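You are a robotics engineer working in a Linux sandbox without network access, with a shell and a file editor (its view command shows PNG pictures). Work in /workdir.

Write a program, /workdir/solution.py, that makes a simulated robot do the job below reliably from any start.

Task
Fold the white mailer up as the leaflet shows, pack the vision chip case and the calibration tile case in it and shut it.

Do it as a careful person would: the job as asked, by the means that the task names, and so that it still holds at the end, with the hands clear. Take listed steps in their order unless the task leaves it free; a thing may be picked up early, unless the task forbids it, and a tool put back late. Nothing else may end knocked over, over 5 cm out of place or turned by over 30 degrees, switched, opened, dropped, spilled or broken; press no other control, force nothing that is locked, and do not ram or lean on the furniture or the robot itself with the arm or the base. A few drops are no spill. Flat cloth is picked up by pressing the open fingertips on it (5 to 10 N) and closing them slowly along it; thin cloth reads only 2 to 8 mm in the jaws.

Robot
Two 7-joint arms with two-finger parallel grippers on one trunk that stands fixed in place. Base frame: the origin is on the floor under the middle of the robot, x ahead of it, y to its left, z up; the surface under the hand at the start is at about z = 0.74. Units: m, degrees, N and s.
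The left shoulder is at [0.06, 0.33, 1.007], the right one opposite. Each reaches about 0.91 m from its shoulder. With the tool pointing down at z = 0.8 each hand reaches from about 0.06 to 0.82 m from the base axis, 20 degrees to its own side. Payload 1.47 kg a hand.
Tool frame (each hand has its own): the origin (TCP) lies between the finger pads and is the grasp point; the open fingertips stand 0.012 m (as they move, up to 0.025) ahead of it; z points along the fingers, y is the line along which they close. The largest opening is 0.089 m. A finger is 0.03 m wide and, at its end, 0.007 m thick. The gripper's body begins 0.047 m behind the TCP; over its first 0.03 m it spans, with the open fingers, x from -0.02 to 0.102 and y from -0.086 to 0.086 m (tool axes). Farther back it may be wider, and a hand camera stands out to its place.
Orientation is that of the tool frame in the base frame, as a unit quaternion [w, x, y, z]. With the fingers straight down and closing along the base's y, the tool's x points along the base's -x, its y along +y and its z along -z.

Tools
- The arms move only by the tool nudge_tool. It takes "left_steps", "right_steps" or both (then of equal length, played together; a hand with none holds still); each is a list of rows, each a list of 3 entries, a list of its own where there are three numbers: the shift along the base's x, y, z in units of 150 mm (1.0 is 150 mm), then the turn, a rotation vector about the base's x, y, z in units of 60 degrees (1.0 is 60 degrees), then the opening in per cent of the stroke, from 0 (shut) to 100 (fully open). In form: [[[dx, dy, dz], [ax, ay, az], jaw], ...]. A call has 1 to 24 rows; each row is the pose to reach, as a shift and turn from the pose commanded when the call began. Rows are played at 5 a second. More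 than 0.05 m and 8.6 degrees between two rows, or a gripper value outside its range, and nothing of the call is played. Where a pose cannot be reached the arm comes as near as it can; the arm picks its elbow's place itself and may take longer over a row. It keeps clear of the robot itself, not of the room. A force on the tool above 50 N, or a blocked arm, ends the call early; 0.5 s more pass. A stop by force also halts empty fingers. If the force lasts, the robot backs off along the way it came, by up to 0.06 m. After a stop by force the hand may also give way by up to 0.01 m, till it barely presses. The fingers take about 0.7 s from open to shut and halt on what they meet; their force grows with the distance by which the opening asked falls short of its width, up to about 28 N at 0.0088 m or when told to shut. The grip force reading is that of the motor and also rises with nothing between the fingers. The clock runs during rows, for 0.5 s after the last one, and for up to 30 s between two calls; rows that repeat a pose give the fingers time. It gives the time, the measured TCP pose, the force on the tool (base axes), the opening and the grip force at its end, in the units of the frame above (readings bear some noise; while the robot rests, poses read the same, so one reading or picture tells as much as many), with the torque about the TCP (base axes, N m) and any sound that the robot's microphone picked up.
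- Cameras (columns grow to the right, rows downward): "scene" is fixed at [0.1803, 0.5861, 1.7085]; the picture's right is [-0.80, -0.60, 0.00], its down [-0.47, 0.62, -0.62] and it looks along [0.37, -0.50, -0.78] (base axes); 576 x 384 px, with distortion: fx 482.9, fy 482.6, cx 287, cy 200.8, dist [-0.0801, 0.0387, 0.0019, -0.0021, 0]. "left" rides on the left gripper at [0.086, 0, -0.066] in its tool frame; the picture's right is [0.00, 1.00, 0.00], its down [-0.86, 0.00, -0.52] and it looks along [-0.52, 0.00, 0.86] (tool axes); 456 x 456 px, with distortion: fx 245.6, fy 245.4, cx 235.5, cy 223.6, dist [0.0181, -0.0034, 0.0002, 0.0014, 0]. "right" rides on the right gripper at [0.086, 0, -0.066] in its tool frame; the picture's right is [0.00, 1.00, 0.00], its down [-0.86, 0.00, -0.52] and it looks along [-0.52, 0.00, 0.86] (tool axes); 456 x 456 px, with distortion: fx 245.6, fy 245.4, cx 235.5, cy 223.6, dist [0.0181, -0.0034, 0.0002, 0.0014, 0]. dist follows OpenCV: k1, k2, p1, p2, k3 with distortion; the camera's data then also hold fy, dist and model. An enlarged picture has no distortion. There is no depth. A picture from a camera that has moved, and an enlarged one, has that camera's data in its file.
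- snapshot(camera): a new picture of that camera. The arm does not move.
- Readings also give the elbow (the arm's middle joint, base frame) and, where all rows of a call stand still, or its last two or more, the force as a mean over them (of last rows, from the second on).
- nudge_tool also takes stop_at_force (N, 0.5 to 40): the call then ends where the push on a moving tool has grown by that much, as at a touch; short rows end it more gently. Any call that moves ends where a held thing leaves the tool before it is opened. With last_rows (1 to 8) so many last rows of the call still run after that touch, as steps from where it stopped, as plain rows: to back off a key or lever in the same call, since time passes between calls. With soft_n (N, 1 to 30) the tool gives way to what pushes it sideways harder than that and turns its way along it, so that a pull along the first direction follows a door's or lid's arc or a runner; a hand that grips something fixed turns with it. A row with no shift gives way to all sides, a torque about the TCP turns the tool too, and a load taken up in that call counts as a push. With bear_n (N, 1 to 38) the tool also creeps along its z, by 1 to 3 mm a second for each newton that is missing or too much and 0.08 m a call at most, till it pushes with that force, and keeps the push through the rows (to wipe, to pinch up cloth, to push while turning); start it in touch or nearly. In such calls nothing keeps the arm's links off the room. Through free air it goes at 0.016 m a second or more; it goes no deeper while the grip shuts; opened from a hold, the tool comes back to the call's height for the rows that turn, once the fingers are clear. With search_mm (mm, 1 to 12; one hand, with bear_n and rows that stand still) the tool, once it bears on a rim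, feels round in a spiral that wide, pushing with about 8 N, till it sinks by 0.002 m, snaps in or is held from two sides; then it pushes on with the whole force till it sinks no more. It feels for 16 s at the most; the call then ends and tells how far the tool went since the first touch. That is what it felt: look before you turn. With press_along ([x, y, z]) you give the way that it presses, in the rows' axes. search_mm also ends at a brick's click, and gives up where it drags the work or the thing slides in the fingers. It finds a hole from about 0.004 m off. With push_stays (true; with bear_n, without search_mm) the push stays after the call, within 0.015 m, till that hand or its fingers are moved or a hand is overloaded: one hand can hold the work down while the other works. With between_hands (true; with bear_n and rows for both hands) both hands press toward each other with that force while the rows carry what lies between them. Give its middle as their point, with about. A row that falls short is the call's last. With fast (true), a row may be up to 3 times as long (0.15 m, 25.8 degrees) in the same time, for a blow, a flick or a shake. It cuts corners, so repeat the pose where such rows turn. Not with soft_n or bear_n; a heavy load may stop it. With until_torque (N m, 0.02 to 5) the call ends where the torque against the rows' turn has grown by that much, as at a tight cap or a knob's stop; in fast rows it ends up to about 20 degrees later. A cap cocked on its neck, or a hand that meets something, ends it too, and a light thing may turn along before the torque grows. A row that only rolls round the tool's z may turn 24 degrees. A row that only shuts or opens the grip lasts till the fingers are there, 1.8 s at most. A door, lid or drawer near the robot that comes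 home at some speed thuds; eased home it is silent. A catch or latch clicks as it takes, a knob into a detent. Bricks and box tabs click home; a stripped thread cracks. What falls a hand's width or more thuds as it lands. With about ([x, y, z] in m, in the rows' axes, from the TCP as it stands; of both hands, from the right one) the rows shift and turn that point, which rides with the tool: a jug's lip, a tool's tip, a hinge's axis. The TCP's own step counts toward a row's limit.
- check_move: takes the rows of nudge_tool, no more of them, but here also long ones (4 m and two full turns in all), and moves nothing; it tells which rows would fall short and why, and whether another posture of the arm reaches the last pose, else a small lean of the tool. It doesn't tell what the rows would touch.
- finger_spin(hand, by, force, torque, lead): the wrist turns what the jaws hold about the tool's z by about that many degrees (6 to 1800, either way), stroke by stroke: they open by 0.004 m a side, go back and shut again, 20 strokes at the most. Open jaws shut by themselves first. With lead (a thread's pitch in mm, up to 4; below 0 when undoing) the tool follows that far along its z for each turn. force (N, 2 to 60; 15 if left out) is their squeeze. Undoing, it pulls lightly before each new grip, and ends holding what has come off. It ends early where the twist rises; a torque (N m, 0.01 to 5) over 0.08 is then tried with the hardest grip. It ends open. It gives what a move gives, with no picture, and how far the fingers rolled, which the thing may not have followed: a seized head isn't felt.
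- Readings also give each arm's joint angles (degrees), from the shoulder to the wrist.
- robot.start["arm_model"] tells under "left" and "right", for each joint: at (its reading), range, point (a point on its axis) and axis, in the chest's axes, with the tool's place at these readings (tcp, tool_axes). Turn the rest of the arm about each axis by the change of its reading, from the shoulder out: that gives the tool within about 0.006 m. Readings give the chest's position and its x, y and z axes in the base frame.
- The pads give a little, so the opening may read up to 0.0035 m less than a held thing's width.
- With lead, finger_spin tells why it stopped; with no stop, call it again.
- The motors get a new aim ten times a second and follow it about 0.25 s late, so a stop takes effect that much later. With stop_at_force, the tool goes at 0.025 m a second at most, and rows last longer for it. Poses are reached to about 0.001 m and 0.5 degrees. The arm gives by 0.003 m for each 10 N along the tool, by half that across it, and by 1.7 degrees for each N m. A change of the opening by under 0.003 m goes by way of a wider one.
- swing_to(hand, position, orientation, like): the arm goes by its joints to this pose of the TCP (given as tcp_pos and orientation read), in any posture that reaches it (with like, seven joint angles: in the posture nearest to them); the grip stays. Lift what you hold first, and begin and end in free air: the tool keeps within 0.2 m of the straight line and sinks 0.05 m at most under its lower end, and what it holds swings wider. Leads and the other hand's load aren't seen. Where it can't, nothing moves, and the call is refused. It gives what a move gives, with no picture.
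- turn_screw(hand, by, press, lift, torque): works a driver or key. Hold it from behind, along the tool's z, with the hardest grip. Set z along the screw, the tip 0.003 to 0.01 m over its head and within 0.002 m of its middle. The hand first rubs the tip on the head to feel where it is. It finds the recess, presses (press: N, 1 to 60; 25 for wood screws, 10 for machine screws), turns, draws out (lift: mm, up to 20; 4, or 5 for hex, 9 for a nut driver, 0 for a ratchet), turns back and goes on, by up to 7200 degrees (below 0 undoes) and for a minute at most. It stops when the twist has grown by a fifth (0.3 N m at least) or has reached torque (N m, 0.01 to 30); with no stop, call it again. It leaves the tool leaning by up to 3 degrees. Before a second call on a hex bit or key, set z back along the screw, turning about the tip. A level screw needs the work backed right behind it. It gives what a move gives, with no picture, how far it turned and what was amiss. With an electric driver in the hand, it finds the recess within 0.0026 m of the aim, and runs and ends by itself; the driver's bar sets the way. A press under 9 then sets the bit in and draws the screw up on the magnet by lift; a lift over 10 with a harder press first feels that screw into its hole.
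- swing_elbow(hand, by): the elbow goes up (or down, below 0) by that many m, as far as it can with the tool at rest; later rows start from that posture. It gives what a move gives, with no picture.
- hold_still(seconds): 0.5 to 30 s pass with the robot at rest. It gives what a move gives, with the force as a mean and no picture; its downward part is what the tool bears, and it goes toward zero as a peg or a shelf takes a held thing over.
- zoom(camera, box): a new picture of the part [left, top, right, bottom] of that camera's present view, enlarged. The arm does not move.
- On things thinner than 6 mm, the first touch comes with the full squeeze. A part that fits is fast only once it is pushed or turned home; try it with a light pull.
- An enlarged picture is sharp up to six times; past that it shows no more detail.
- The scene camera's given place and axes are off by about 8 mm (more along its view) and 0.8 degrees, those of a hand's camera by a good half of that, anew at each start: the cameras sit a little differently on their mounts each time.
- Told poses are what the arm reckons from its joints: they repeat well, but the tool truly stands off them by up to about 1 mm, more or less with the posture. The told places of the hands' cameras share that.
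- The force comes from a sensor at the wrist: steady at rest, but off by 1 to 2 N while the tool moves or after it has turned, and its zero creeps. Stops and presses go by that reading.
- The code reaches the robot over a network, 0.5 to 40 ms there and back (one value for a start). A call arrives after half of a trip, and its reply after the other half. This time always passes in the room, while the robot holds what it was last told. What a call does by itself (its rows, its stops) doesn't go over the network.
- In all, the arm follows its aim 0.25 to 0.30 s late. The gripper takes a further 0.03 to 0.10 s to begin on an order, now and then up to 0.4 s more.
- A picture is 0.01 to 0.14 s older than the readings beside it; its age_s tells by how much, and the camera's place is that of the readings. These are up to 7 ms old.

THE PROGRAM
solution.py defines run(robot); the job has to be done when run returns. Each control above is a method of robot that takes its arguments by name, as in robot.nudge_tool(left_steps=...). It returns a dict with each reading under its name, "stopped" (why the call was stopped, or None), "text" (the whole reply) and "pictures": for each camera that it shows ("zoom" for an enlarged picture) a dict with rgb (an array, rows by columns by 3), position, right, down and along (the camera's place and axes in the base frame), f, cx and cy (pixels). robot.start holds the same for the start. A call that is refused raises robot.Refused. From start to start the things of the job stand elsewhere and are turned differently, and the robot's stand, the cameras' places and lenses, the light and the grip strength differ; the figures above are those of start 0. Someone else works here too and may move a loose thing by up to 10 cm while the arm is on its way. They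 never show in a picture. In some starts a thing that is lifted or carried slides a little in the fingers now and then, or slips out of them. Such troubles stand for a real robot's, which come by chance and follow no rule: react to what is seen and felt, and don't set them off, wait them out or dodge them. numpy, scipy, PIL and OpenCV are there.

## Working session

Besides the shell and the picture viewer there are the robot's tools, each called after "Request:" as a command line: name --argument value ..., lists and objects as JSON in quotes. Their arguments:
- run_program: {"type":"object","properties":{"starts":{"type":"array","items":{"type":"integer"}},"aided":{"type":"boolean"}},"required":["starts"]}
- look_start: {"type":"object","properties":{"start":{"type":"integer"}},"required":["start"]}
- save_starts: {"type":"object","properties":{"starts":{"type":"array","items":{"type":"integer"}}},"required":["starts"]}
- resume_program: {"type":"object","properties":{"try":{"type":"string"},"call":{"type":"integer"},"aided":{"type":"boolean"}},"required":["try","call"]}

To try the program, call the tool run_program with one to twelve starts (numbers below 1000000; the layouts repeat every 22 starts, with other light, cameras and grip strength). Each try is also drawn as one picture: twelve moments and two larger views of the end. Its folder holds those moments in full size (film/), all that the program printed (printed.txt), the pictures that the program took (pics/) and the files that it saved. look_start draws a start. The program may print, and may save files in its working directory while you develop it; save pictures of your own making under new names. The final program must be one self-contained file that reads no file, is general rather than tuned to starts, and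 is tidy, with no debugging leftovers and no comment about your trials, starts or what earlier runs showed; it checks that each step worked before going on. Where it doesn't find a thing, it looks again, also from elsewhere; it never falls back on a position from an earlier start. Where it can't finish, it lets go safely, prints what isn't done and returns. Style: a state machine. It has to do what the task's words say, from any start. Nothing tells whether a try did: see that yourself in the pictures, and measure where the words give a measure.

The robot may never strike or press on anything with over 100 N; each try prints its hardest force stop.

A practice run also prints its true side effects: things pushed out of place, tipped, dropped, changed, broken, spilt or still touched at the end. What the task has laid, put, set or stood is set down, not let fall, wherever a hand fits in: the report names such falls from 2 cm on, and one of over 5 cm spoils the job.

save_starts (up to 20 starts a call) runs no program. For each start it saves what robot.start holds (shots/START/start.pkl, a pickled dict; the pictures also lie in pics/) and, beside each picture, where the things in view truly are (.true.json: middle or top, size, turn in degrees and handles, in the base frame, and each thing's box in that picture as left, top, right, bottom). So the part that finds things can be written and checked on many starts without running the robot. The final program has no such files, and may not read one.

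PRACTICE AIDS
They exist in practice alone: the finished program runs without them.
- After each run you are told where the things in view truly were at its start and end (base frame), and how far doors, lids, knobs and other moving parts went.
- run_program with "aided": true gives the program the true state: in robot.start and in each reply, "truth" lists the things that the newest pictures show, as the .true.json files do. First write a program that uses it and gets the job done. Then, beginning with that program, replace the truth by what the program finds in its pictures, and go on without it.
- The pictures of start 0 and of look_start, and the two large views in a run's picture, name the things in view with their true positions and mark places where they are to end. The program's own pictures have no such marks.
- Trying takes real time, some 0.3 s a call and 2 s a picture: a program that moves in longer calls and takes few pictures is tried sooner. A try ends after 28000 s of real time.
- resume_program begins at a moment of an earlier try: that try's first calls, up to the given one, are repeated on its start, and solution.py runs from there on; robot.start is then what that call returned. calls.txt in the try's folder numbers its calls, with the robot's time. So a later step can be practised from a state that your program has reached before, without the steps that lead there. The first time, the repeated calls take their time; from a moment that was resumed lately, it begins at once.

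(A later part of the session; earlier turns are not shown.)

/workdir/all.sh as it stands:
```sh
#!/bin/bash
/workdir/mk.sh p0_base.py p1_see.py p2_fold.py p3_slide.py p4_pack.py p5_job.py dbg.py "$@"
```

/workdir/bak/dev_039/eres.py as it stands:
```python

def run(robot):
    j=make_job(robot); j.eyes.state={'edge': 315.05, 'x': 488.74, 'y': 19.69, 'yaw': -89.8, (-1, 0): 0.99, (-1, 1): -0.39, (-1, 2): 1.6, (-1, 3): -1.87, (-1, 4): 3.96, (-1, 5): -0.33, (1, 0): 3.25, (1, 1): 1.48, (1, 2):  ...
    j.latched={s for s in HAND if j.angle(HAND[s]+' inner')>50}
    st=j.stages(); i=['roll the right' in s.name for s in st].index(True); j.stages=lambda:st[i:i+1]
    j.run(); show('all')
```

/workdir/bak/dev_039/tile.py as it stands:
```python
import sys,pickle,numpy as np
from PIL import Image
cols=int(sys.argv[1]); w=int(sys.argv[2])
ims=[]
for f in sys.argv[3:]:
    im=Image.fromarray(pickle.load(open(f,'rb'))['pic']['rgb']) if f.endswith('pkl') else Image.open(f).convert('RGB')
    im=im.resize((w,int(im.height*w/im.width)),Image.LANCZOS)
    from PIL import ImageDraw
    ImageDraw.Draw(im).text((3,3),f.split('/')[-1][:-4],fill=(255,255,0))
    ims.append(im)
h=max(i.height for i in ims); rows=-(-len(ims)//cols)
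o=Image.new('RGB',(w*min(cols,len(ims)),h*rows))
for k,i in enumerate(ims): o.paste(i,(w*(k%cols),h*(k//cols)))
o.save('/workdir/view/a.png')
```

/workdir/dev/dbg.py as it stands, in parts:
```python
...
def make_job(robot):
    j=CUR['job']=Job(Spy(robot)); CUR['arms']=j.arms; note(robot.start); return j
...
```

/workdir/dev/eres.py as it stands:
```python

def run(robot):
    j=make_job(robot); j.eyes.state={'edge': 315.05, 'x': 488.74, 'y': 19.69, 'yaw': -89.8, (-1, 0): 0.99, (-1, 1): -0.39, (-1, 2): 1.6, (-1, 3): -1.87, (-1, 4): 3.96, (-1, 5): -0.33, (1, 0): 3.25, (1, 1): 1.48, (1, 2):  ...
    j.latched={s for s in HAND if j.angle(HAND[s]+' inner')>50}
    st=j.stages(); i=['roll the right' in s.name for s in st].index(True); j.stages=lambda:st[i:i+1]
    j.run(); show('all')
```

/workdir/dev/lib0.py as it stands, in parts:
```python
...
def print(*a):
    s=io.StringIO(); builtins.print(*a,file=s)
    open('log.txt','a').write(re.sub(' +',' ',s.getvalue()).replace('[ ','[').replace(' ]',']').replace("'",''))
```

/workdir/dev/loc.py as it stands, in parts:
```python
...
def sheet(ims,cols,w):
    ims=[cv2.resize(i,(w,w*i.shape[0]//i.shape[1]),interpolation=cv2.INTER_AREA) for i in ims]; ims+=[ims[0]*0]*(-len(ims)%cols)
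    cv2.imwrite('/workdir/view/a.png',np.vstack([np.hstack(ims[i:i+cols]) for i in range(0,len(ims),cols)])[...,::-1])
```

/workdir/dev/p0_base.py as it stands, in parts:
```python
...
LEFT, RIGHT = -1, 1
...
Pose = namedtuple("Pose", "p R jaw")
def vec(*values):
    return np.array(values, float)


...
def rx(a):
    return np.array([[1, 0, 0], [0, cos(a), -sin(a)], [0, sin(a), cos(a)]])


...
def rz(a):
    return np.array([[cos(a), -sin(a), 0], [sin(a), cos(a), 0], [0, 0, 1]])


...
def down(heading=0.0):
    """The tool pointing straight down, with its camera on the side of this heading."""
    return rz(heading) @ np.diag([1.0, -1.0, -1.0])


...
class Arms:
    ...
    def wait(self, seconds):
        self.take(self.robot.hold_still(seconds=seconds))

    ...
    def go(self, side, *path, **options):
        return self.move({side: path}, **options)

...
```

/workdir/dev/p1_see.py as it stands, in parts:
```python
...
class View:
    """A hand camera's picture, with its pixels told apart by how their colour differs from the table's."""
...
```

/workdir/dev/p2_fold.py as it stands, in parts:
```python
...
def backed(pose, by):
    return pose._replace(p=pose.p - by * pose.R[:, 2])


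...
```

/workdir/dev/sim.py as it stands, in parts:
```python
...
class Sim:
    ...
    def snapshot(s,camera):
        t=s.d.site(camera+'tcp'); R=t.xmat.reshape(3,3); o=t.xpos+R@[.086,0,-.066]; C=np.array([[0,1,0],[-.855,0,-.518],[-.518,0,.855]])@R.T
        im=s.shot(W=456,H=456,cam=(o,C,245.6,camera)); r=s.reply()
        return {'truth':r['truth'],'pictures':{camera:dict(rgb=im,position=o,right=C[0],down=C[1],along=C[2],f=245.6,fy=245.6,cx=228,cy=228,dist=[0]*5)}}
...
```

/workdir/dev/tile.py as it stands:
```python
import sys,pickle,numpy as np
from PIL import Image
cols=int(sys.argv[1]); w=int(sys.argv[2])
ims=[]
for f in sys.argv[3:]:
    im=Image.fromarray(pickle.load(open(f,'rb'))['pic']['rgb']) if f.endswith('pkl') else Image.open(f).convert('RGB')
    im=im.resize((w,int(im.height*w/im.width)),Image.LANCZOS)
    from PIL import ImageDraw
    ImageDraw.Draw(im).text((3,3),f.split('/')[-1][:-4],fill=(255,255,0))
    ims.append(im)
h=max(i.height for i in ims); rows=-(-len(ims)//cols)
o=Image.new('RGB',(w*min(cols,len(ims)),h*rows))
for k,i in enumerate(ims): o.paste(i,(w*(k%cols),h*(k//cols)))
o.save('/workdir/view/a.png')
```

```bash
cd /workdir; grep -n "" runs/046_start23/log.txt | grep -v "press" | sed -n '1,30p;141,200p' | cut -c1-230; cat /tmp/v4.py; cat /tmp/v5.py
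```

```text
1:== find the mailer -30.0 -11.0
2: j left [62 -10 -49 110 -8 77 -165] [0.0861, 0.365, 1.3009]
3: look1 48.9 [480.5 92.5 285.4] err [0.5 -0.5 -0.6] edge=366
4:== move the cases out of the way 5.0 2.0
5: case2 blue mis0.01 [534.8 375.3 38.9] err [1.8 -0.7 -0.1]
6: ! 62.6 [left hand out of reach, approached as far as the arm can: row 1]
7: case3 blue mis0.02 [533.7 377.9 39] err [0.7 1.9 -0]
8:grip 69.9 l[-259 130 6]w48 F[-0.2 -0 0] r[455 -58 320] F[-1.7 -1.1 0.3] @480,93,-74 
9:down 73.8 l[-292 173 5]w48 F[-0.2 0.1 0.5] r[455 -58 320] F[-1.4 -0.9 0.2] @480,93,-74 
10:off 75.7 l[-291 173 101]w55 F[0.1 0.1 0.3] r[455 -58 320] F[-1.5 -0.9 0.5] @480,93,-74 
11: case4 black mis0.06 [643.6 -189 50.6] err [-0.4 3 2.6]
12: ! 89.2 [right hand out of reach, approached as far as the arm can: row 1]
13: case5 black mis0.06 [642.9 -192 47.5] err [-1.1 0 -0.5]
14:grip 97.3 l[-238 141 320] F[1.7 -2.3 2.4] r[319 78 6]w52 F[0.2 0.5 1.9] @480,93,-74 
15:down 102.1 l[-238 141 320] F[2.1 -1.8 2.2] r[436 -35 6]w52 F[-0.4 -0.2 0.8] @480,93,-74 
16:off 103.8 l[-237 141 320] F[2.1 -2.3 2.1] r[436 -35 102]w59 F[-0 0.3 -0.2] @480,93,-74 
17:== raise the back wall -8.0 -3.0
18:landed 119.4 l[-179 82 -0] F[-0.8 -0.7 3.4] r[180 -81 0] F[0.1 -1.7 4.3] @480,93,-74 
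19:in 120.7 l[-170 73 0] F[-5.3 4.2 3.8] r[170 -73 0] F[4.7 -7.8 9.1] @480,93,-74 
20:there 123.5 l[-170 66 -0] F[-5.2 1.1 4.1] r[170 -71 0] F[-0.1 0.6 5.6] @444,21,-90 
21: look6 133.6 [443 20.7 -89.8] err [-1 -0.3 0.2] mis0.000
22: j left [39 7 6 150 -31 17 -16] [0.1239, 0.2719, 1.2921]
23: j left [40 9 4 149 -36 15 -12] [0.1341, 0.2641, 1.288]
24:seesaw 145.6 l[-30 -95 -4] F[-3.3 -2.1 10.7] r[83 261 40]w48 F[-0 -0.9 0.6] @441,20,-90 tilt13 back=-4 front=-8 lid=-2
25: j left [40 9 4 149 -36 15 -12] [0.1341, 0.2641, 1.288]
26:under 147.1 l[-30 -94 -5] F[-2.9 -2.1 9.7] r[55 261 39]w48 F[0.5 -0.8 0.3] @440,20,-90 tilt14 
27: j left [38 7 6 150 -32 17 -16] [0.124, 0.272, 1.2921]
33:hold 154.7 l[-9 -27 6] F[-3.5 -3.9 31.1] r[56 257 40]w48 F[0.6 -0.3 -0.6] @444,21,-90 back=6 front=1 lid=4
34:137 161.7 l[-9 -27 6] F[-1.8 -3.3 29.1] r[57 -98 133]w49 F[-1.1 4.6 4.5] @444,21,-89 back=133 lid=7
35:rest 171.0 l[-10 -27 6] F[-1.2 -2.8 29.6] r[50 103 258]w56 F[0.1 -0.6 -0.1] @444,20,-90 back=74 lid=1
156:squeeze 518.1 l[-102 -9 25]w14 F[-3.3 -1 8.4] r[39 -59 31]w3 F[-0.1 -0.1 7.2] @493,22,-90 li=109
157:upright 519.8 l[-101 -9 24]w9 F[-1.3 1.6 3.3] r[38 -59 31]w3 F[-0.3 0 6.6] @493,21,-90 
158:open 521.3 l[-98 -10 76] F[0.1 0.7 0.9] r[39 -59 31]w3 F[0.1 -0.7 7.1] @493,21,-90 li=102 lt=78
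159: ! 522.8 [heard: click, click]
165:home 525.6 l[-96 -9 64] F[-1.3 -2.8 20] r[39 -59 30]w3 F[-0.1 0.7 5.2] @493,21,-90 li=87 lt=93
166:rest 530.4 l[-215 -11 130] F[2.5 -1.1 4.2] r[39 -59 30]w3 F[1.4 -1.1 7.7] @493,21,-90 
167: look16 536.6 [493.4 19.6 -90.5] err [1.4 -0.4 -0.5] mis0.001 back=89/88 lo=88/90
168:== pack the vision chip case -8.0 -6.0
169: case17 blue mis0.02 [564.1 418.9 38.6] err [0.1 -1.1 -0.4]
170: ! 547.6 [left hand out of reach, approached as far as the arm can: row 1]
171: case18 blue mis0.02 [563.8 421.9 39.1] err [-0.2 1.9 0.1]
172:grip 555.2 l[-403 73 6]w48 F[-0.3 0.1 0.4] r[216 -11 130] F[0.2 0.1 0.2] @492,20,-90 
173:over 559.5 l[-35 6 77]w48 F[-2.9 0.7 -2.3] r[216 -11 130] F[0 0.4 -0.3] @492,20,-90 
174:down 564.2 l[-34 6 8]w48 F[0.2 0 0.2] r[217 -7 130] F[0 0 -0.2] @492,21,-91 
175:off 566.0 l[-34 5 104]w55 F[0.1 0.6 0.2] r[217 -8 130] F[0.2 0.1 -0.3] @493,21,-91 
176: look19 574.8 [493.5 19.9 -90.6] err [0.5 -1.1 0.4] mis0.002 back=89/88
177: case20 blue mis0.03 [495.6 55.8 -179.9] err [-0.4 0.8 1.1]
178:== pack the calibration tile case 8.0 -6.0
179: case21 black mis0.02 [567.2 -333.3 48.4] err [-0.8 0.7 0.4]
180: ! 585.1 [right hand out of reach, approached as far as the arm can: row 1]
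181: case22 black mis0.05 [566.6 -334.1 48.3] err [-1.4 -0.1 0.3]
182:grip 592.8 l[-214 -10 130] F[2.9 -1.8 4.3] r[355 81 6]w52 F[0.3 -0.1 -0.1] @493,21,-91 
183:over 597.7 l[-214 -10 130] F[4 -1.6 3.9] r[37 4 78]w52 F[1.9 2 -1.1] @493,21,-91 
184:down 602.5 l[-214 -10 130] F[3.9 -2 3.9] r[37 5 9]w52 F[0 -0.1 0.4] @493,21,-91 
185:off 604.2 l[-214 -10 130] F[3.4 -1.9 3.7] r[39 5 105]w59 F[0.4 -0.1 -0.4] @493,21,-91 
186: look23 613.0 [493.5 19.7 -90.6] err [0.5 -1.3 0.4] mis0.002 back=89/88
187: case24 black mis0.27
188:TROUBLE still to do: pack the calibration tile case
189:== pack the calibration tile case 8.0 11.0
190:TROUBLE the calibration tile case is not to be seen
191: look25 642.3 [493.7 19.9 -90.6] err [0.7 -1.1 0.4] mis0.002 back=89/88
192: case26 black mis0.03 [494.2 -20.3 177.7] err [-1.8 -4.3 -1.3]
193:== fold the tuck flap 8.0 7.0
194:pinch 652.3 l[-214 -12 130] F[3.4 -1.8 3.7] r[39 -59 31]w3 F[-0.5 0.2 0.1] @494,21,-91 
195:hold 655.8 l[-214 -11 130] F[3.6 -1.9 4] r[38 -59 31]w3 F[1.7 -1.4 7.4] @491,151,-90 
196:pinch 661.2 l[-64 69 210]w3 F[-0.6 0.2 1.2] r[38 -59 31]w3 F[0.8 -0.2 5.7] @491,152,-90 lid=-1
197:120 665.2 l[-64 38 161]w3 F[2.2 -0.6 -4.2] r[38 -59 31]w3 F[-1.1 1.1 5.6] @492,152,-90 tuck=121
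198:rest 670.3 l[-213 -11 131] F[4.4 -0.8 -0.1] r[38 -59 30]w3 F[0.5 -0 5.6] @491,152,-90 
199: look27 676.8 [491.2 150.1 -90] err [1.2 -0.9 0] mis0.009 back=88/87 tuck=60/61
200:== fold the left lid wing -2.0 9.0
201:pinch 686.4 l[-214 -10 130] F[3.9 -0.9 0] r[39 -59 32]w3 F[0.3 -0.6 -0.2] @491,151,-90 tuck=61?
202:hold 687.3 l[-214 -11 130] F[3.9 -1 -0.4] r[39 -59 31]w3 F[3 -2.9 10] @491,151,-90 
203:swung 691.5 l[-205 128 128] F[1.5 0.8 -4.4] r[39 -59 31]w3 F[3 -1.5 7.7] @491,152,-90 
204:45 695.2 l[-128 59 109]w60 F[0.6 2.6 -5.4] r[38 -59 31]w3 F[1.7 -1.3 6.7] @490,153,-89 tilt1 back=91 lw=33
205:90 696.4 l[-101 49 108]w60 F[0.2 1.1 -5.2] r[38 -58 31]w3 F[1.8 -0.9 8.1] @491,151,-90 tilt1 lw=81
206:wing 699.0 l[-64 56 109]w20 F[0.7 -0.7 -4.4] r[39 -58 31]w3 F[2.1 -0.1 5.5] @492,150,-91 lw=152
207:rest 708.6 l[-200 47 124]w60 F[2.2 1 -5.1] r[38 -58 31]w3 F[1.7 -0.4 5.3] @490,151,-90 back=89 lw=90
208: look28 718.9 [491.2 149.9 -89.7] err [1.2 -1.1 0.3] mis0.006 back=92/89 lid=-3/-1 lw=90/90
209:== fold the right lid wing -2.0 8.0
210:pinch 729.3 l[-37 -60 32]w3 F[-0 -0.5 0.4] r[216 -10 130] F[-0.1 -0.3 -0.4] @492,151,-90 
211:hold 730.2 l[-37 -60 32]w3 F[0.8 -3.6 13] r[216 -13 130] F[0.1 -0.3 -0.4] @492,151,-90 
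212:swung 734.4 l[-38 -59 31]w3 F[1.1 -3.3 12.5] r[208 127 128] F[1.1 -0 -1.4] @492,150,-90 
213:45 738.0 l[-37 -59 31]w3 F[0.1 -3.6 12.3] r[132 59 108]w60 F[1.6 2 -2] @491,150,-91 tilt1 rw=31
214:90 739.1 l[-37 -59 31]w3 F[0.2 -1.8 11.8] r[105 49 108]w60 F[2.6 0.6 -1.9] @492,151,-90 tilt1 rw=78
215:wing 741.6 l[-38 -59 31]w3 F[-0.8 -1.2 11.1] r[68 56 108]w18 F[3.3 -0.5 -2.2] @493,152,-89 rw=151
216:rest 751.2 l[-37 -59 31]w3 F[-0.5 -0.3 9.4] r[203 44 123]w60 F[1 -0.1 -1.7] @493,152,-90 rw=89
217: look29 763.5 [492 150.2 -90] err [2 -0.8 -0] mis0.009 back=91/89 lid=-2/-1 rw=92/89
218:== shut the lid -3.0 -5.0
219:hold 774.0 l[-214 -10 130] F[-0 -0.4 0.1] r[53 79 50] F[0.2 -0.4 0] @490,151,-90 
220:over 781.4 l[46 86 204]w59 F[0.9 -0.5 -0.2] r[53 79 50] F[0.5 -0.3 -0.4] @490,151,-90 
exec(open('/workdir/dev/loc.py').read())
import glob,sys
for f in sorted(sum([glob.glob(f'/workdir/runs/{a}.pkl') for a in sys.argv[1:]],[]),key=lambda f:(f[:-10],f[-6:])):
    d=pickle.load(open(f,'rb')); v=View(d['side'],d['pic'],d['jaw']); TRUTH.clear(); TRUTH.update(d['truth']); CUR['n']=int(f[-6:-4])-1; t=time.time(); CUR['clock']=f.split('/')[-2]
    if 'case' in d:
        c=[c for c in CASES if c.name==d['case']][0]; fr=find_case(d['state'],v,c); show_case(c,fr)
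    else:
        e=Eyes(None); e.state=d['state']; e.mailer([v],d['creases'])
    if time.time()-t>4: print('   time',time.time()-t)
exec(open('/workdir/dev/loc.py').read())
ims=[]
for f in sys.argv[1:]:
    d=pickle.load(open(f'/workdir/runs/{f}.pkl','rb')); v=View(d['side'],d['pic'],d['jaw'])
    lens=np.diag([*v.focal,1.]); lens[:2,2]=v.centre
    rgb=blur(cv2.undistort(d['pic']['rgb'],lens,vec(*d['pic']['dist'])),.7)+1
    w=np.log(rgb[...,0]/rgb[...,2]); sm=blur(w,3); wood=v.open&(sm>np.percentile(sm[v.open],93)-.12); print(np.median(w[wood])); w-=np.median(w[wood])
    ims.append(np.uint8(np.clip(rgb,0,255))); ims.append(cv2.applyColorMap(np.uint8(np.clip((w+.6)/.7,0,1)*255),cv2.COLORMAP_JET)[...,::-1].copy())
    ims.append(np.uint8(np.stack([w<-.17,w<-.25,w<-.33],2))*255)
sheet(ims,3,330)
```

View /workdir/runs/046_start23/film.png

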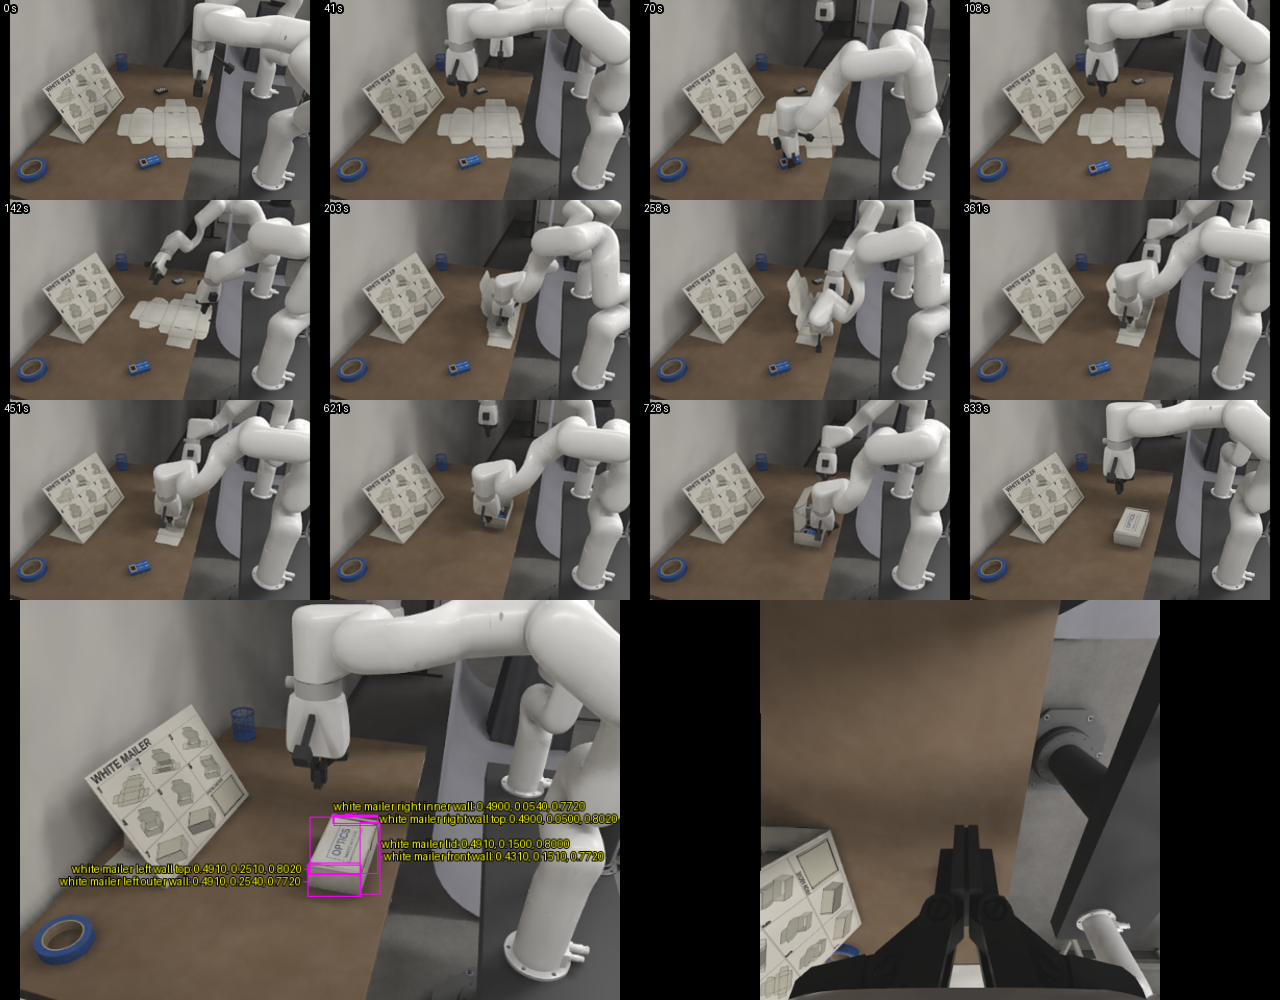

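```bash
cd /workdir; ls runs/046_start23/pics | head -80 | tr '\n' ' '; ls runs/046_start23/film; grep -n "" runs/046_start23/calls.txt | awk -F'[ :]+' '$0 ~ / (29[0-9]|30[0-9]|31[0-9])\./' | cut -c1-200 | head -30; head -3 runs/046_start23/calls.txt; grep -l "leant" runs/*/log.txt | while read f; do echo $f; grep "leant" $f | cut -c1-160; done; cat res.py
```

```text
000_left.json 000_left.png 000_right.json 000_right.png 000_scene.json 000_scene.png 008_left.json 008_left.png 010_right.json 010_right.png 013_left.json 013_left.png 017_left.json 017_left.png 022_right.json 022_right.png 026_right.json 026_right.png 032_left.json 032_left.png 039_left.json 039_left.png 050_left.json 050_left.png 052_right.json 052_right.png 060_right.json 060_right.png 069_right.json 069_right.png 081_left.json 081_left.png 107_left.json 107_left.png 128_left.json 128_left.png 139_left.json 139_left.png 160_left.json 160_left.png 184_left.json 184_left.png 205_left.json 205_left.png 221_left.json 221_left.png 255_left.json 255_left.png 271_left.json 271_left.png 303_left.json 303_left.png 306_left.json 306_left.png 312_left.json 312_left.png 322_left.json 322_left.png 325_right.json 325_right.png 332_right.json 332_right.png 341_left.json 341_left.png 344_right.json 344_right.png 347_right.json 347_right.png 349_right.json 349_right.png 351_right.json 351_right.png 354_left.json 354_left.png 356_left.json 356_left.png 358_left.json 358_left.png 360_left.json 360_left.png 00_0s.png
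01_41s.png
02_70s.png
03_108s.png
04_142s.png
05_203s.png
06_258s.png
07_361s.png
08_451s.png
09_621s.png
10_728s.png
11_833s.png
132:132 290.8 s nudge_tool
133:133 292.7 s nudge_tool
134:134 293.9 s nudge_tool
135:135 294.8 s nudge_tool
136:136 296.5 s nudge_tool
137:137 298.1 s nudge_tool
138:138 300.4 s nudge_tool
139:139 303.9 s hold_still
140:140 306.2 s nudge_tool
141:141 308.6 s nudge_tool
142:142 311.1 s nudge_tool
143:143 313.4 s nudge_tool
144:144 314.9 s nudge_tool
145:145 316.4 s nudge_tool
146:146 318.0 s nudge_tool
147:147 319.5 s swing_to
1 1.9 s nudge_tool
2 7.8 s swing_to
3 13.3 s swing_to
runs/020_start8/log.txt
 ! 187.3 [the right forearm leant on something, up to 26 N, stopped in row 17 (right hand): the arm was blocked (forearm on something outside); the commanded po
runs/026_start8/log.txt
 ! 396.4 [the right forearm leant on something, up to 38 N, stopped in row 17 (right hand): the arm was blocked; the commanded pose is now the measured one]
runs/027_start8/log.txt
 ! 396.6 [the right forearm leant on something, up to 66 N, stopped (right hand): the arm was blocked (forearm on something outside); the commanded pose is now 
runs/035_start8/log.txt
 ! 91.6 [the right forearm leant on something, up to 5 N]
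 ! 93.2 [the right forearm leant on something, up to 34 N]
 ! 95.1 [the right forearm leant on something, up to 35 N]
runs/046_start23/log.txt
 ! 308.6 [the right forearm leant on something, up to 21 N, stopped in row 6 (right hand): the arm was blocked; the commanded pose is now the measured one]
"""res.py RUN LOOKNO FIRST_STAGE_WORDS NSTAGES : builds solution.py that resumes after that look; prints the call number"""
import sys,pickle,re,subprocess
run,n,first,count=sys.argv[1],int(sys.argv[2]),sys.argv[3],int(sys.argv[4])
d=pickle.load(open(f'/workdir/runs/{run}/look{n:02}.pkl','rb')); S={k:round(float(v),2) for k,v in d['state'].items()}
clock=float(re.search(rf'^ look{n} ([\d.]+)',open(f'/workdir/runs/{run}/log.txt').read(),re.M).group(1))
call=[int(l.split()[0]) for l in open(f'/workdir/runs/{run}/calls.txt') if l[0].isdigit() and float(l.split()[1])>clock+.15][0]
open('/workdir/dev/eres.py','w').write(f'''
def run(robot):
    j=make_job(robot); j.eyes.state={S!r}; j.folder.box=frame_of(j.eyes.state); j.has_room=True; CUR['n']={n}
    j.latched={{s for s in HAND if j.angle(HAND[s]+' inner')>50}}
    st=j.stages(); i=[{first!r} in s.name for s in st].index(True); j.stages=lambda:st[i:i+{count}]
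    j.run(); show('all')
''')
subprocess.run(['/workdir/all.sh','eres.py']); print('call',call)
```

```bash
cd /workdir; python3 /tmp/v5.py 046_start23/case24 046_start23/case26
```

```text
0.40291083
0.39912018
```

View /workdir/view/a.png

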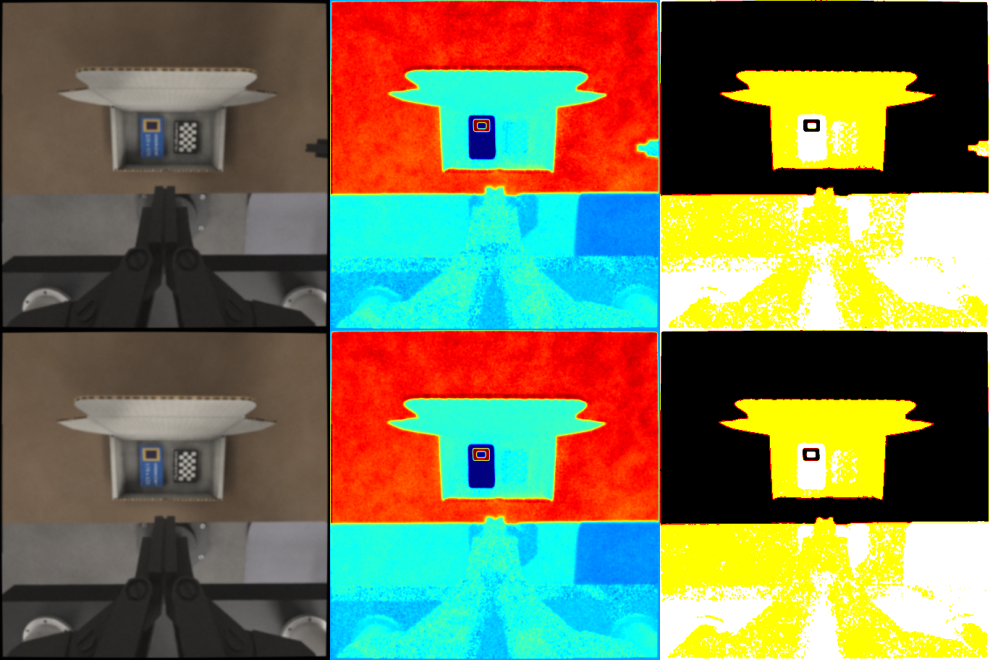

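```bash
cd /workdir; cat dev/loc.py; cat > /tmp/v6.py <<'E'
exec(open('/workdir/dev/loc.py').read())
ims=[]
for f in sys.argv[1:]:
    d=pickle.load(open(f'/workdir/runs/{f}.pkl','rb')); v=View(d['side'],d['pic'],d['jaw'])
    c=(slice(120,260),slice(160,320))
    ims.append(d['pic']['rgb'][c])
    for s in v.shades['black'][3:]: ims.append(np.uint8(np.stack([s,s,v.marks['black']],2))[c]*255)
sheet(ims,len(ims)//len(sys.argv[1:]),180)
E
python3 /tmp/v6.py 046_start23/case24 046_start23/case26; cp view/a.png view/b.png; python3 dev/tile.py 2 576 runs/046_start23/pics/000_scene.png runs/046_start23/pics/008_left.png  runs/046_start23/pics/026_right.png runs/046_start23/pics/013_left.png
```

```text
import sys; sys.path.insert(0,'/workdir/dev')
import sim as SIM, mujoco
for f_ in ('p0_base.py','p1_see.py','p2_fold.py','p3_slide.py','p4_pack.py','p5_job.py','dbg.py'): exec(compile(open('/workdir/dev/'+f_).read(),f_,'exec'))
LOG[0]=1
def begin(every=.5,**k):
    global T0
    T0=time.time(); r=SIM.Sim(**k); A=Arms(r); CUR['arms']=A; note(r.start); f=Folder(A); f.box=true_frame(); f.ready(); r.every=every; r.span={h:[] for h in r.span}; return r,A,f
def end(r,n=12):
    log('hits',r.hits,'real',round(time.time()-T0)); log({h:(np.min(v,0).round(),np.max(v,0).round()) for h,v in r.span.items()})
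    if r.frames: r.film(n)
def overlay(view,rgb,state,solids,known=None):
    lens=np.diag([*view.focal,1.]); lens[:2,2]=view.centre
    im=cv2.resize(cv2.undistort(rgb['rgb'],lens,vec(*rgb['dist'])),None,fx=2,fy=2,interpolation=cv2.INTER_CUBIC)
    k=cv2.resize(np.uint8(view.open if known is None else known>.5),None,fx=2,fy=2); im[k==0]=im[k==0]*[.6,.8,.6]
    for s in solids: cv2.polylines(im,[cv2.convexHull(np.int32((view.project(state,s)*2+.5)*16))],True,(255,0,0),1,cv2.LINE_AA,4)
    return im
def sheet(ims,cols,w):
    ims=[cv2.resize(i,(w,w*i.shape[0]//i.shape[1]),interpolation=cv2.INTER_AREA) for i in ims]; ims+=[ims[0]*0]*(-len(ims)%cols)
    cv2.imwrite('/workdir/view/a.png',np.vstack([np.hstack(ims[i:i+cols]) for i in range(0,len(ims),cols)])[...,::-1])
```

View /workdir/view/b.png

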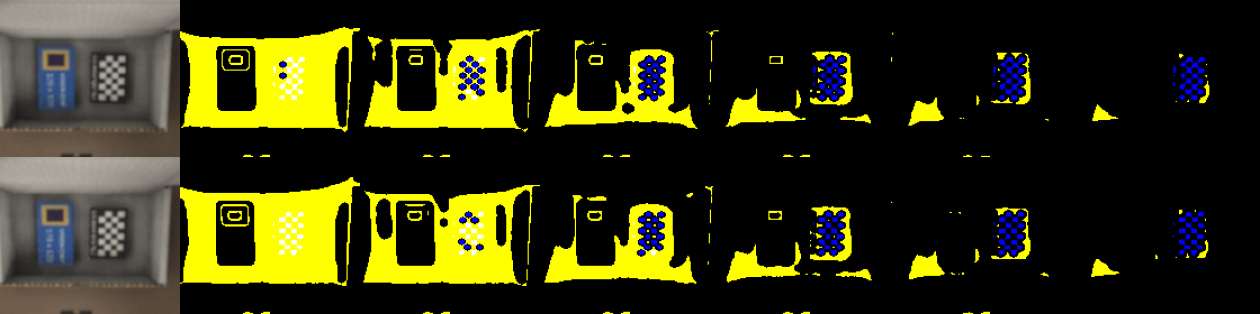

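View /workdir/view/a.png

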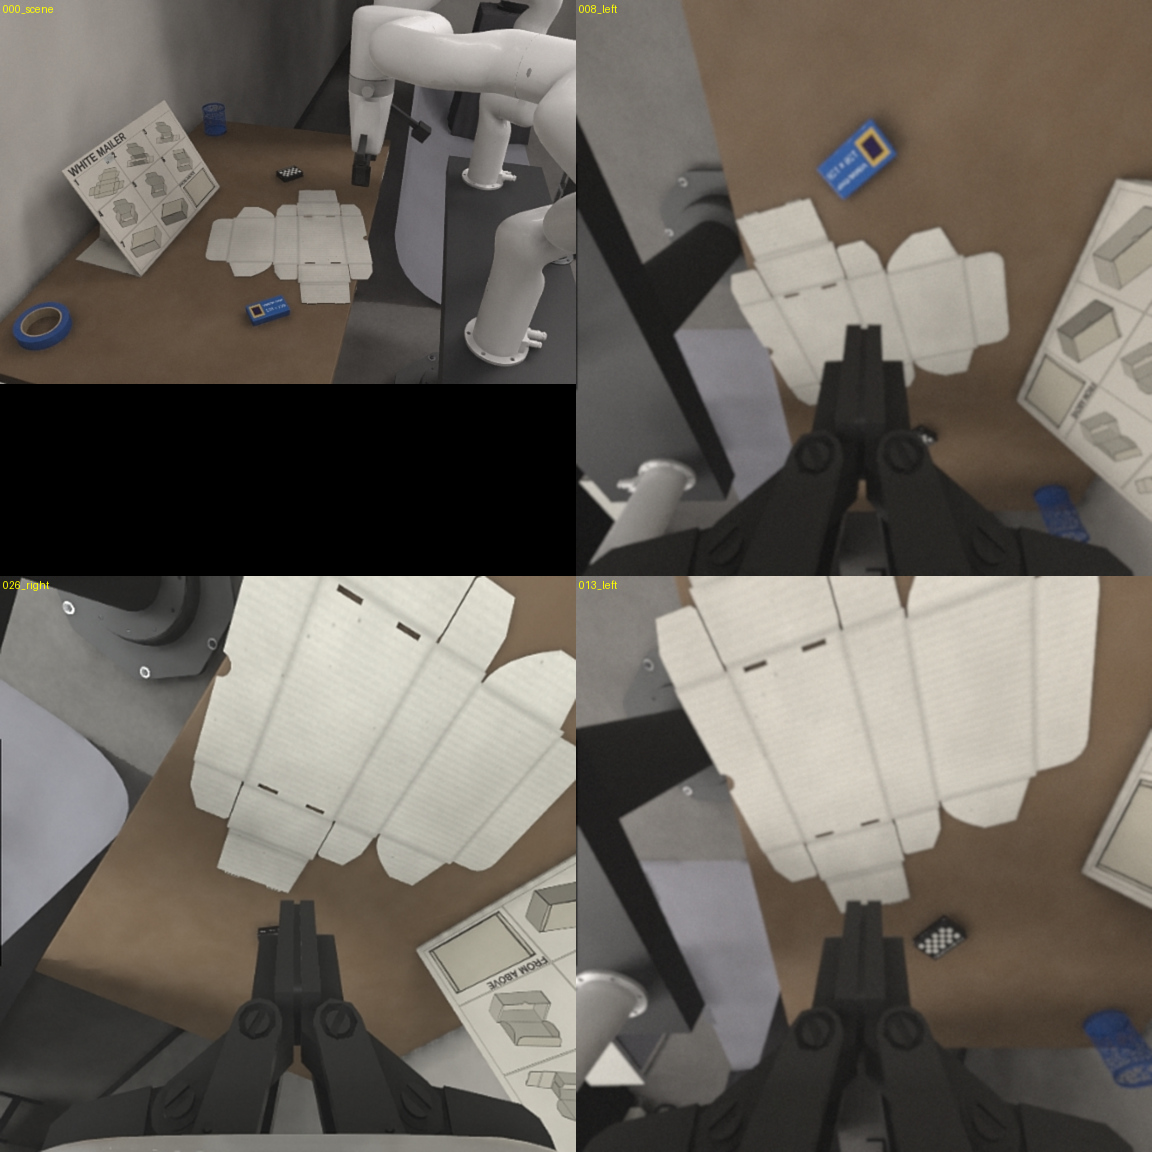

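```bash
cd /workdir; for r in 020_start8 026_start8 027_start8 035_start8; do echo == $r; grep -B3 -A2 "leant" runs/$r/log.txt | cut -c1-260; done; grep -h " j right" runs/046*/log.txt | awk -F'[][]' '{split($4,a,","); if (a[2]<-0.365) print $2, $4}' | sort | uniq -c | sort -k10 -n | head -40
```

```text
== 020_start8
up 172.7 l[-114 -54 47] F[-4.2 0.6 2.2] r[36 -10 8] F[1.3 -1.3 18.9] @481,2,-90 lbe=88 lo=87
rest 180.2 l[-160 -43 129] F[-0 1.4 2] r[36 -9 8] F[1.3 -1.3 19.6] @481,1,-91 lbe=84 lo=46
== f.hold_lid(1,71)
 ! 187.3 [the right forearm leant on something, up to 26 N, stopped in row 17 (right hand): the arm was blocked (forearm on something outside); the commanded pose is now the measured one]
a move was stopped in row 17 (right hand): the arm was blocked (forearm on something outside); the commanded pose is now the measured one
== 026_start8
pinch 391.6 l[-37 -59 32]w3 F[0.5 0.8 1.5] r[217 -10 130] F[1.4 -1 -0.1] @525,122,-90 
hold 392.6 l[-37 -59 31]w3 F[-2.5 -5.1 18.1] r[217 -11 130] F[1.4 -0.9 -0.1] @526,122,-90 
== f.wing(1)
 ! 396.4 [the right forearm leant on something, up to 38 N, stopped in row 17 (right hand): the arm was blocked; the commanded pose is now the measured one]
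a move was stopped in row 17 (right hand): the arm was blocked; the commanded pose is now the measured one
== 027_start8
pinch 385.7 l[-38 -59 32]w3 F[0.4 0.7 2.3] r[345 35 177] F[1.4 -0.8 -0.3] @539,13,-91 back=84 front=90 lbe=90 li=92 lo=90 lt=87 rbe=90 ri=92 ro=90 rt=87
hold 386.7 l[-37 -59 31]w3 F[-0.8 -2.4 13.6] r[345 35 177] F[1.1 -0.9 -0.3] @539,13,-91 
== f.wing(1)
 ! 396.6 [the right forearm leant on something, up to 66 N, stopped (right hand): the arm was blocked (forearm on something outside); the commanded pose is now the measured one]
the right arm was stopped: stopped (right hand): the arm was blocked (forearm on something outside); the commanded pose is now the measured one
== 035_start8
 case4 black mis0.04
 case5 black mis0.07 [634.5 -270.2 130.4] err [0.5 0.8 -1.6]
grip 90.2 l[-318 -31 320] F[-0 1.2 1.7] r[309 75 5]w52 F[-0.2 -0.1 0.2] @570,41,-92 
 ! 91.6 [the right forearm leant on something, up to 5 N]
 ! 93.2 [the right forearm leant on something, up to 34 N]
down 93.2 l[-319 -33 320] F[0.1 1.1 1.7] r[373 65 8]w52 F[0.1 0 -0.7] @570,41,-92 
 ! 95.1 [the right forearm leant on something, up to 35 N]
off 95.1 l[-318 -32 320] F[0.1 1.3 1.6] r[373 65 104]w59 F[-0.1 0.2 0.1] @570,41,-92 
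== raise the back wall 6.0 10.0
      1 102 -39 -70 108 -36 88 -146 0.143, -0.4861, 1.2471
      1 102 -39 -70 108 -36 88 -146 0.143, -0.4858, 1.2459
      1 -56 39 86 127 -31 44 -42 0.21, -0.4551, 1.2319
      1 31 -58 29 176 13 45 -48 -0.1438, -0.423, 1.202
      1 -33 54 71 131 62 -26 69 0.294, -0.4221, 1.1662
      1 -33 54 71 131 62 -26 69 0.294, -0.4219, 1.1671
      1 87 -21 -67 110 -20 80 -147 0.104, -0.419, 1.2871
      1 87 -21 -67 110 -20 80 -147 0.1039, -0.4188, 1.2879
      1 86 -21 -66 110 -20 79 -147 0.1029, -0.4181, 1.2879
      1 87 -21 -67 110 -19 80 -148 0.103, -0.4172, 1.2879
      2 -36 23 14 126 -10 32 -62 0.2002, -0.414, 1.256
      1 29 -57 30 176 14 44 -49 -0.145, -0.4139, 1.206
      1 -36 22 14 127 -9 33 -63 0.1929, -0.4109, 1.2609
      1 -36 20 15 126 -9 34 -63 0.1891, -0.4079, 1.264
      1 -41 22 36 136 44 40 46 0.1929, -0.4051, 1.2629
      2 -40 23 41 137 47 36 47 0.197, -0.4002, 1.2621
      1 -25 47 43 93 40 37 -7 0.294, -0.3979, 1.1777
      1 -28 37 39 117 31 36 65 0.2609, -0.397, 1.216
      1 -36 21 32 136 47 42 44 0.1951, -0.396, 1.264
      1 -37 21 32 136 48 41 43 0.193, -0.3951, 1.2649
      1 -20 69 44 75 36 39 -26 0.3419, -0.394, 1.0779
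      1 -23 44 35 104 23 44 67 0.287, -0.394, 1.1881
      1 -20 69 44 75 36 39 -26 0.3418, -0.3939, 1.0771
      2 78 -15 -61 110 -14 78 -144 0.0942, -0.3911, 1.2958
      1 -37 19 32 138 48 41 42 0.1871, -0.391, 1.269
      1 -33 21 34 136 50 38 45 0.1992, -0.3861, 1.2642
      1 -34 21 34 137 51 38 45 0.1971, -0.386, 1.265
      1 -33 21 34 136 50 38 45 0.1979, -0.3859, 1.2649
      1 -34 21 34 137 51 38 45 0.197, -0.385, 1.2651
      2 74 -14 -59 110 -12 78 -168 0.092, -0.383, 1.298
      1 -34 19 34 139 52 38 44 0.1899, -0.3812, 1.2701
      1 -34 19 35 139 52 38 44 0.1899, -0.3812, 1.2701
      1 -17 42 21 94 -19 48 -23 0.2869, -0.38, 1.1929
      2 -16 44 21 93 -19 47 -22 0.293, -0.38, 1.186
      1 24 -44 23 172 5 35 -51 -0.1038, -0.3791, 1.251
      1 -17 42 22 93 -18 49 -23 0.286, -0.379, 1.1941
      9 -17 70 44 74 36 37 -25 0.3459, -0.3789, 1.0728
      1 36 -28 12 166 74 25 -96 -0.0232, -0.378, 1.289
      1 36 -29 12 166 74 25 -96 -0.0232, -0.378, 1.289
      1 -50 19 78 129 -0 38 -65 0.167, -0.3771, 1.281
```

```bash
cd /workdir; for d in runs/046*; do echo $(basename $d) $(grep "^==" $d/log.txt | awk '{printf "%d/%d ", $(NF-1), $NF}'); done; cat > dev/e16.py <<'E'

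def run(robot):
    r=robot.start
    print(r['right_joint angles'], r['right_elbow'], r['right_tcp_pos'], r['right_orientation'], r['text'][:300])
    robot.snapshot(camera='scene')
    j=make_job(robot); A=j.arms
    o=A.aim[LEFT]._replace(jaw=30)
    A.go(LEFT,o,o,backed(o,90))
    A.go(LEFT,Pose(vec(450,250,1050),down(90),0))
    A.go(LEFT,Pose(vec(450,250,1100),rx(-60)@down(90),0)); A.wait(.5)
    robot.snapshot(camera='left')
    A.go(LEFT,Pose(vec(650,200,1100),rz(-20)@rx(-60)@down(90),0)); A.wait(.5)
    robot.snapshot(camera='left')
E
./all.sh e16.py
```

```text
046_start22 8/-50 5/4 5/2 -9/1 -10/20 -16/22 -16/24 -18/23 -16/18 -17/19 -19/21 6/21 5/45 -1/47 -2/50 -2/-5
046_start23 -30/-11 5/2 -8/-3 -26/15 -27/30 -44/33 2/2 -1/-4 -3/-1 -6/-5 -2/-7 -8/-6 8/-6 8/11 8/7 -2/9 -2/8 -3/-5
046_start26 -6/-2 4/6 -3/-1 -25/5 -24/24 -36/26 -39/28 -39/30 -41/21 -40/23 -23/26 6/26 6/62 -1/58 -1/60 -2/-5
046_start33 -4/0 8/7 -18/-5 -30/8 -30/33 -41/35 -42/37 -43/37 -26/25 -25/25 -20/25 4/25 4/30 -2/38 -5/38 -6/-9
046_start34 -14/-89 0/4 -12/4 -45/20 -50/3 -72/3 -3/-3 -2/-1 -1/-4 -2/-7 -7/-6 7/-6 7/4 0/8 -1/7 -2/-5
046_start36 2/-56 8/-1 1/-1 -1/15 -1/32 -5/34 -6/38 -8/38 -7/28 -7/33 -10/35 6/35 6/82 -9/4 -2/4 -3/-5
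046_start37 -4/-89 1/1 2/0 -11/16 3/5 -12/-2 -12/-6 -12/-4 -15/-5 -15/-10 -12/-9 8/-8 7/9 0/12 -2/13 -3/-5
046_start38 -71/-44 6/6 2/6 -7/38 -4/48 -9/54 -9/44 -10/44 -11/34 -7/32 -13/34 10/34 9/78 -8/3 -5/3 -5/-10
046_start39 -45/2 8/7 -6/-1 -40/8 -43/34 -63/37 -66/36 -69/37 -72/28 -3/0 -8/0 5/0 4/17 -1/20 -5/21 -5/-9
046_start41 -18/-45 -3/1 -3/1 -15/15 -19/-1 -28/-1 -26/-5 -28/-2 -21/-3 -20/-6 -17/-5 8/-2 36/-2 34/13 33/14 -1/16 -3/-5
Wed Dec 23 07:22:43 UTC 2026
```

Request:
resume_program --try "046_start23" --call 141

```text
start 23: the program ran to its end; ended at 318 s after 9 calls; force stops 0; side effects: none; picture: runs/047_start23/film.png
truly, at the start (base frame, m): white mailer middle [0.48, 0.093, 0.741], turned -74.0 degrees; vision chip case middle [0.533, 0.376, 0.749], turned -141.0 degrees; white mailer inside top [0.484, 0.094, 0.743], turned -74.0 degrees; calibration tile case middle [0.644, -0.192, 0.749], turned 48.0 degrees; white mailer right front ear middle [0.429, -0.053, 0.741], turned to -0.0 degrees (shut 90.0, open 0.0); white mailer left inner wall middle [0.427, 0.286, 0.741], turned to 0.0 degrees (shut 90.0, open 0.0); white mailer left wall top middle [0.435, 0.254, 0.741], turned to 0.0 degrees (shut 90.0, open 0.0); white mailer left front ear middle [0.362, 0.19, 0.741], turned to -0.0 degrees (shut 90.0, open 0.0); white mailer left outer wall middle [0.445, 0.222, 0.741], turned to -0.0 degrees (shut 90.0, open 0.0); white mailer right wall top middle [0.525, -0.069, 0.741], turned to 0.0 degrees (shut 90.0, open 0.0); white mailer right outer wall middle [0.516, -0.037, 0.741], turned to -0.0 degrees (shut 90.0, open 0.0); white mailer right inner wall middle [0.534, -0.101, 0.741], turned to 0.0 degrees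 (shut 90.0, open 0.0); white mailer front wall middle [0.394, 0.069, 0.741], turned to 0.0 degrees (shut 90.0, open 0.0); white mailer left back ear middle [0.532, 0.238, 0.741], turned to 0.0 degrees (shut 90.0, open 0.0); white mailer right back ear middle [0.599, -0.005, 0.741], turned to 0.0 degrees (shut 90.0, open 0.0); white mailer left lid wing middle [0.622, 0.251, 0.741], turned to 0.0 degrees (shut 90.0, open 0.0)
truly, at the end (base frame, m): white mailer middle [0.492, 0.019, 0.741], turned -90.0 degrees; vision chip case middle [0.564, 0.42, 0.749], turned -141.0 degrees; white mailer inside top [0.496, 0.019, 0.743], turned -90.0 degrees; calibration tile case middle [0.568, -0.334, 0.749], turned 48.0 degrees; white mailer right back ear middle [0.563, -0.107, 0.768], turned to 0.0 degrees (shut 90.0, open 0.0); white mailer right inner wall middle [0.493, -0.182, 0.742], turned to -0.0 degrees (shut 90.0, open 0.0); white mailer right wall top middle [0.493, -0.149, 0.742], turned to -0.1 degrees (shut 90.0, open 0.0); white mailer right outer wall middle [0.493, -0.115, 0.742], turned to 0.2 degrees (shut 90.0, open 0.0); white mailer right front ear middle [0.459, -0.08, 0.772], turned to 92.2 degrees (shut 90.0, open 0.0); white mailer lid middle [0.597, 0.019, 0.851], turned to 0.4 degrees (shut 90.0, open 0.0); white mailer back wall middle [0.563, 0.019, 0.77], turned to 66.9 degrees (shut 90.0, open 0.0); white mailer tuck flap middle [0.63, 0.019, 0.928], turned to 0.5 degrees (shut 90.0, open 0.0); white mailer left lid wing middle [0.598, 0.134, 0.852], turned to 0.0 degrees (shut 90.0, open 0.0); white mailer front wall middle [0.432, 0.019, 0.772], turned to 87.7 degrees (shut 90.0, open 0.0); white mailer left back ear middle [0.539, 0.123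, 0.779], turned to 81.9 degrees (shut 90.0, open 0.0); white mailer left front ear middle [0.458, 0.119, 0.772], turned to 89.8 degrees (shut 90.0, open 0.0)
truly, parts that move: white mailer right front ear turns from 90 (shut) to 0 (open) degrees: -0 at the start, -28.9 to 162.2 on the way, 92.2 at the end; white mailer left inner wall turns from 90 (shut) to 0 (open) degrees: 0 at the start, 0 to 0 on the way, -0 at the end; white mailer left wall top turns from 90 (shut) to 0 (open) degrees: 0 at the start, 0 to 0 on the way, -0 at the end; white mailer left front ear turns from 90 (shut) to 0 (open) degrees: -0 at the start, -28.9 to 159 on the way, 89.8 at the end; white mailer left outer wall turns from 90 (shut) to 0 (open) degrees: -0 at the start, -0 to 0.7 on the way, 0.3 at the end; white mailer right wall top turns from 90 (shut) to 0 (open) degrees: 0 at the start, -0.1 to 0 on the way, -0.1 at the end; white mailer right outer wall turns from 90 (shut) to 0 (open) degrees: -0 at the start, -0 to 0.5 on the way, 0.2 at the end; white mailer right inner wall turns from 90 (shut) to 0 (open) degrees: 0 at the start, 0 to 0 on the way, -0 at the end
[-14.7, 29.9, 18.6, 105.9, 35.6, 57.1, 59.1] [0.2471, -0.362, 1.236] [0.5882, -0.191, 0.8375] [-0.215, 0.723, -0.606, -0.254] clock: 308.6
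left_tcp_pos: [0.4325, 0.0634, 0.7943]
left_orientation: [0.108, 0.7, 0.699, -0.1]
left_wrist_force: [0.4, 0.0, 0.3]
left_ft_torque: [0.01, 0.03, -0.06]
left_grip_width: 0.0027
left_grip_force: 25.1
left_joint angles: [60.3, 13.2, -27.0, 136.8, 44.7, 28.3, 85.2]
left_elbow: [0.1361, 0.2
```

```bash
cd /workdir; ls runs/047_start23/pics | tail; python3 dev/tile.py 3 456 $(ls runs/047_start23/pics/*.png | tail -3)
```

```text
176_scene.json
176_scene.png
181_left.json
181_left.png
184_left.json
184_left.png
```

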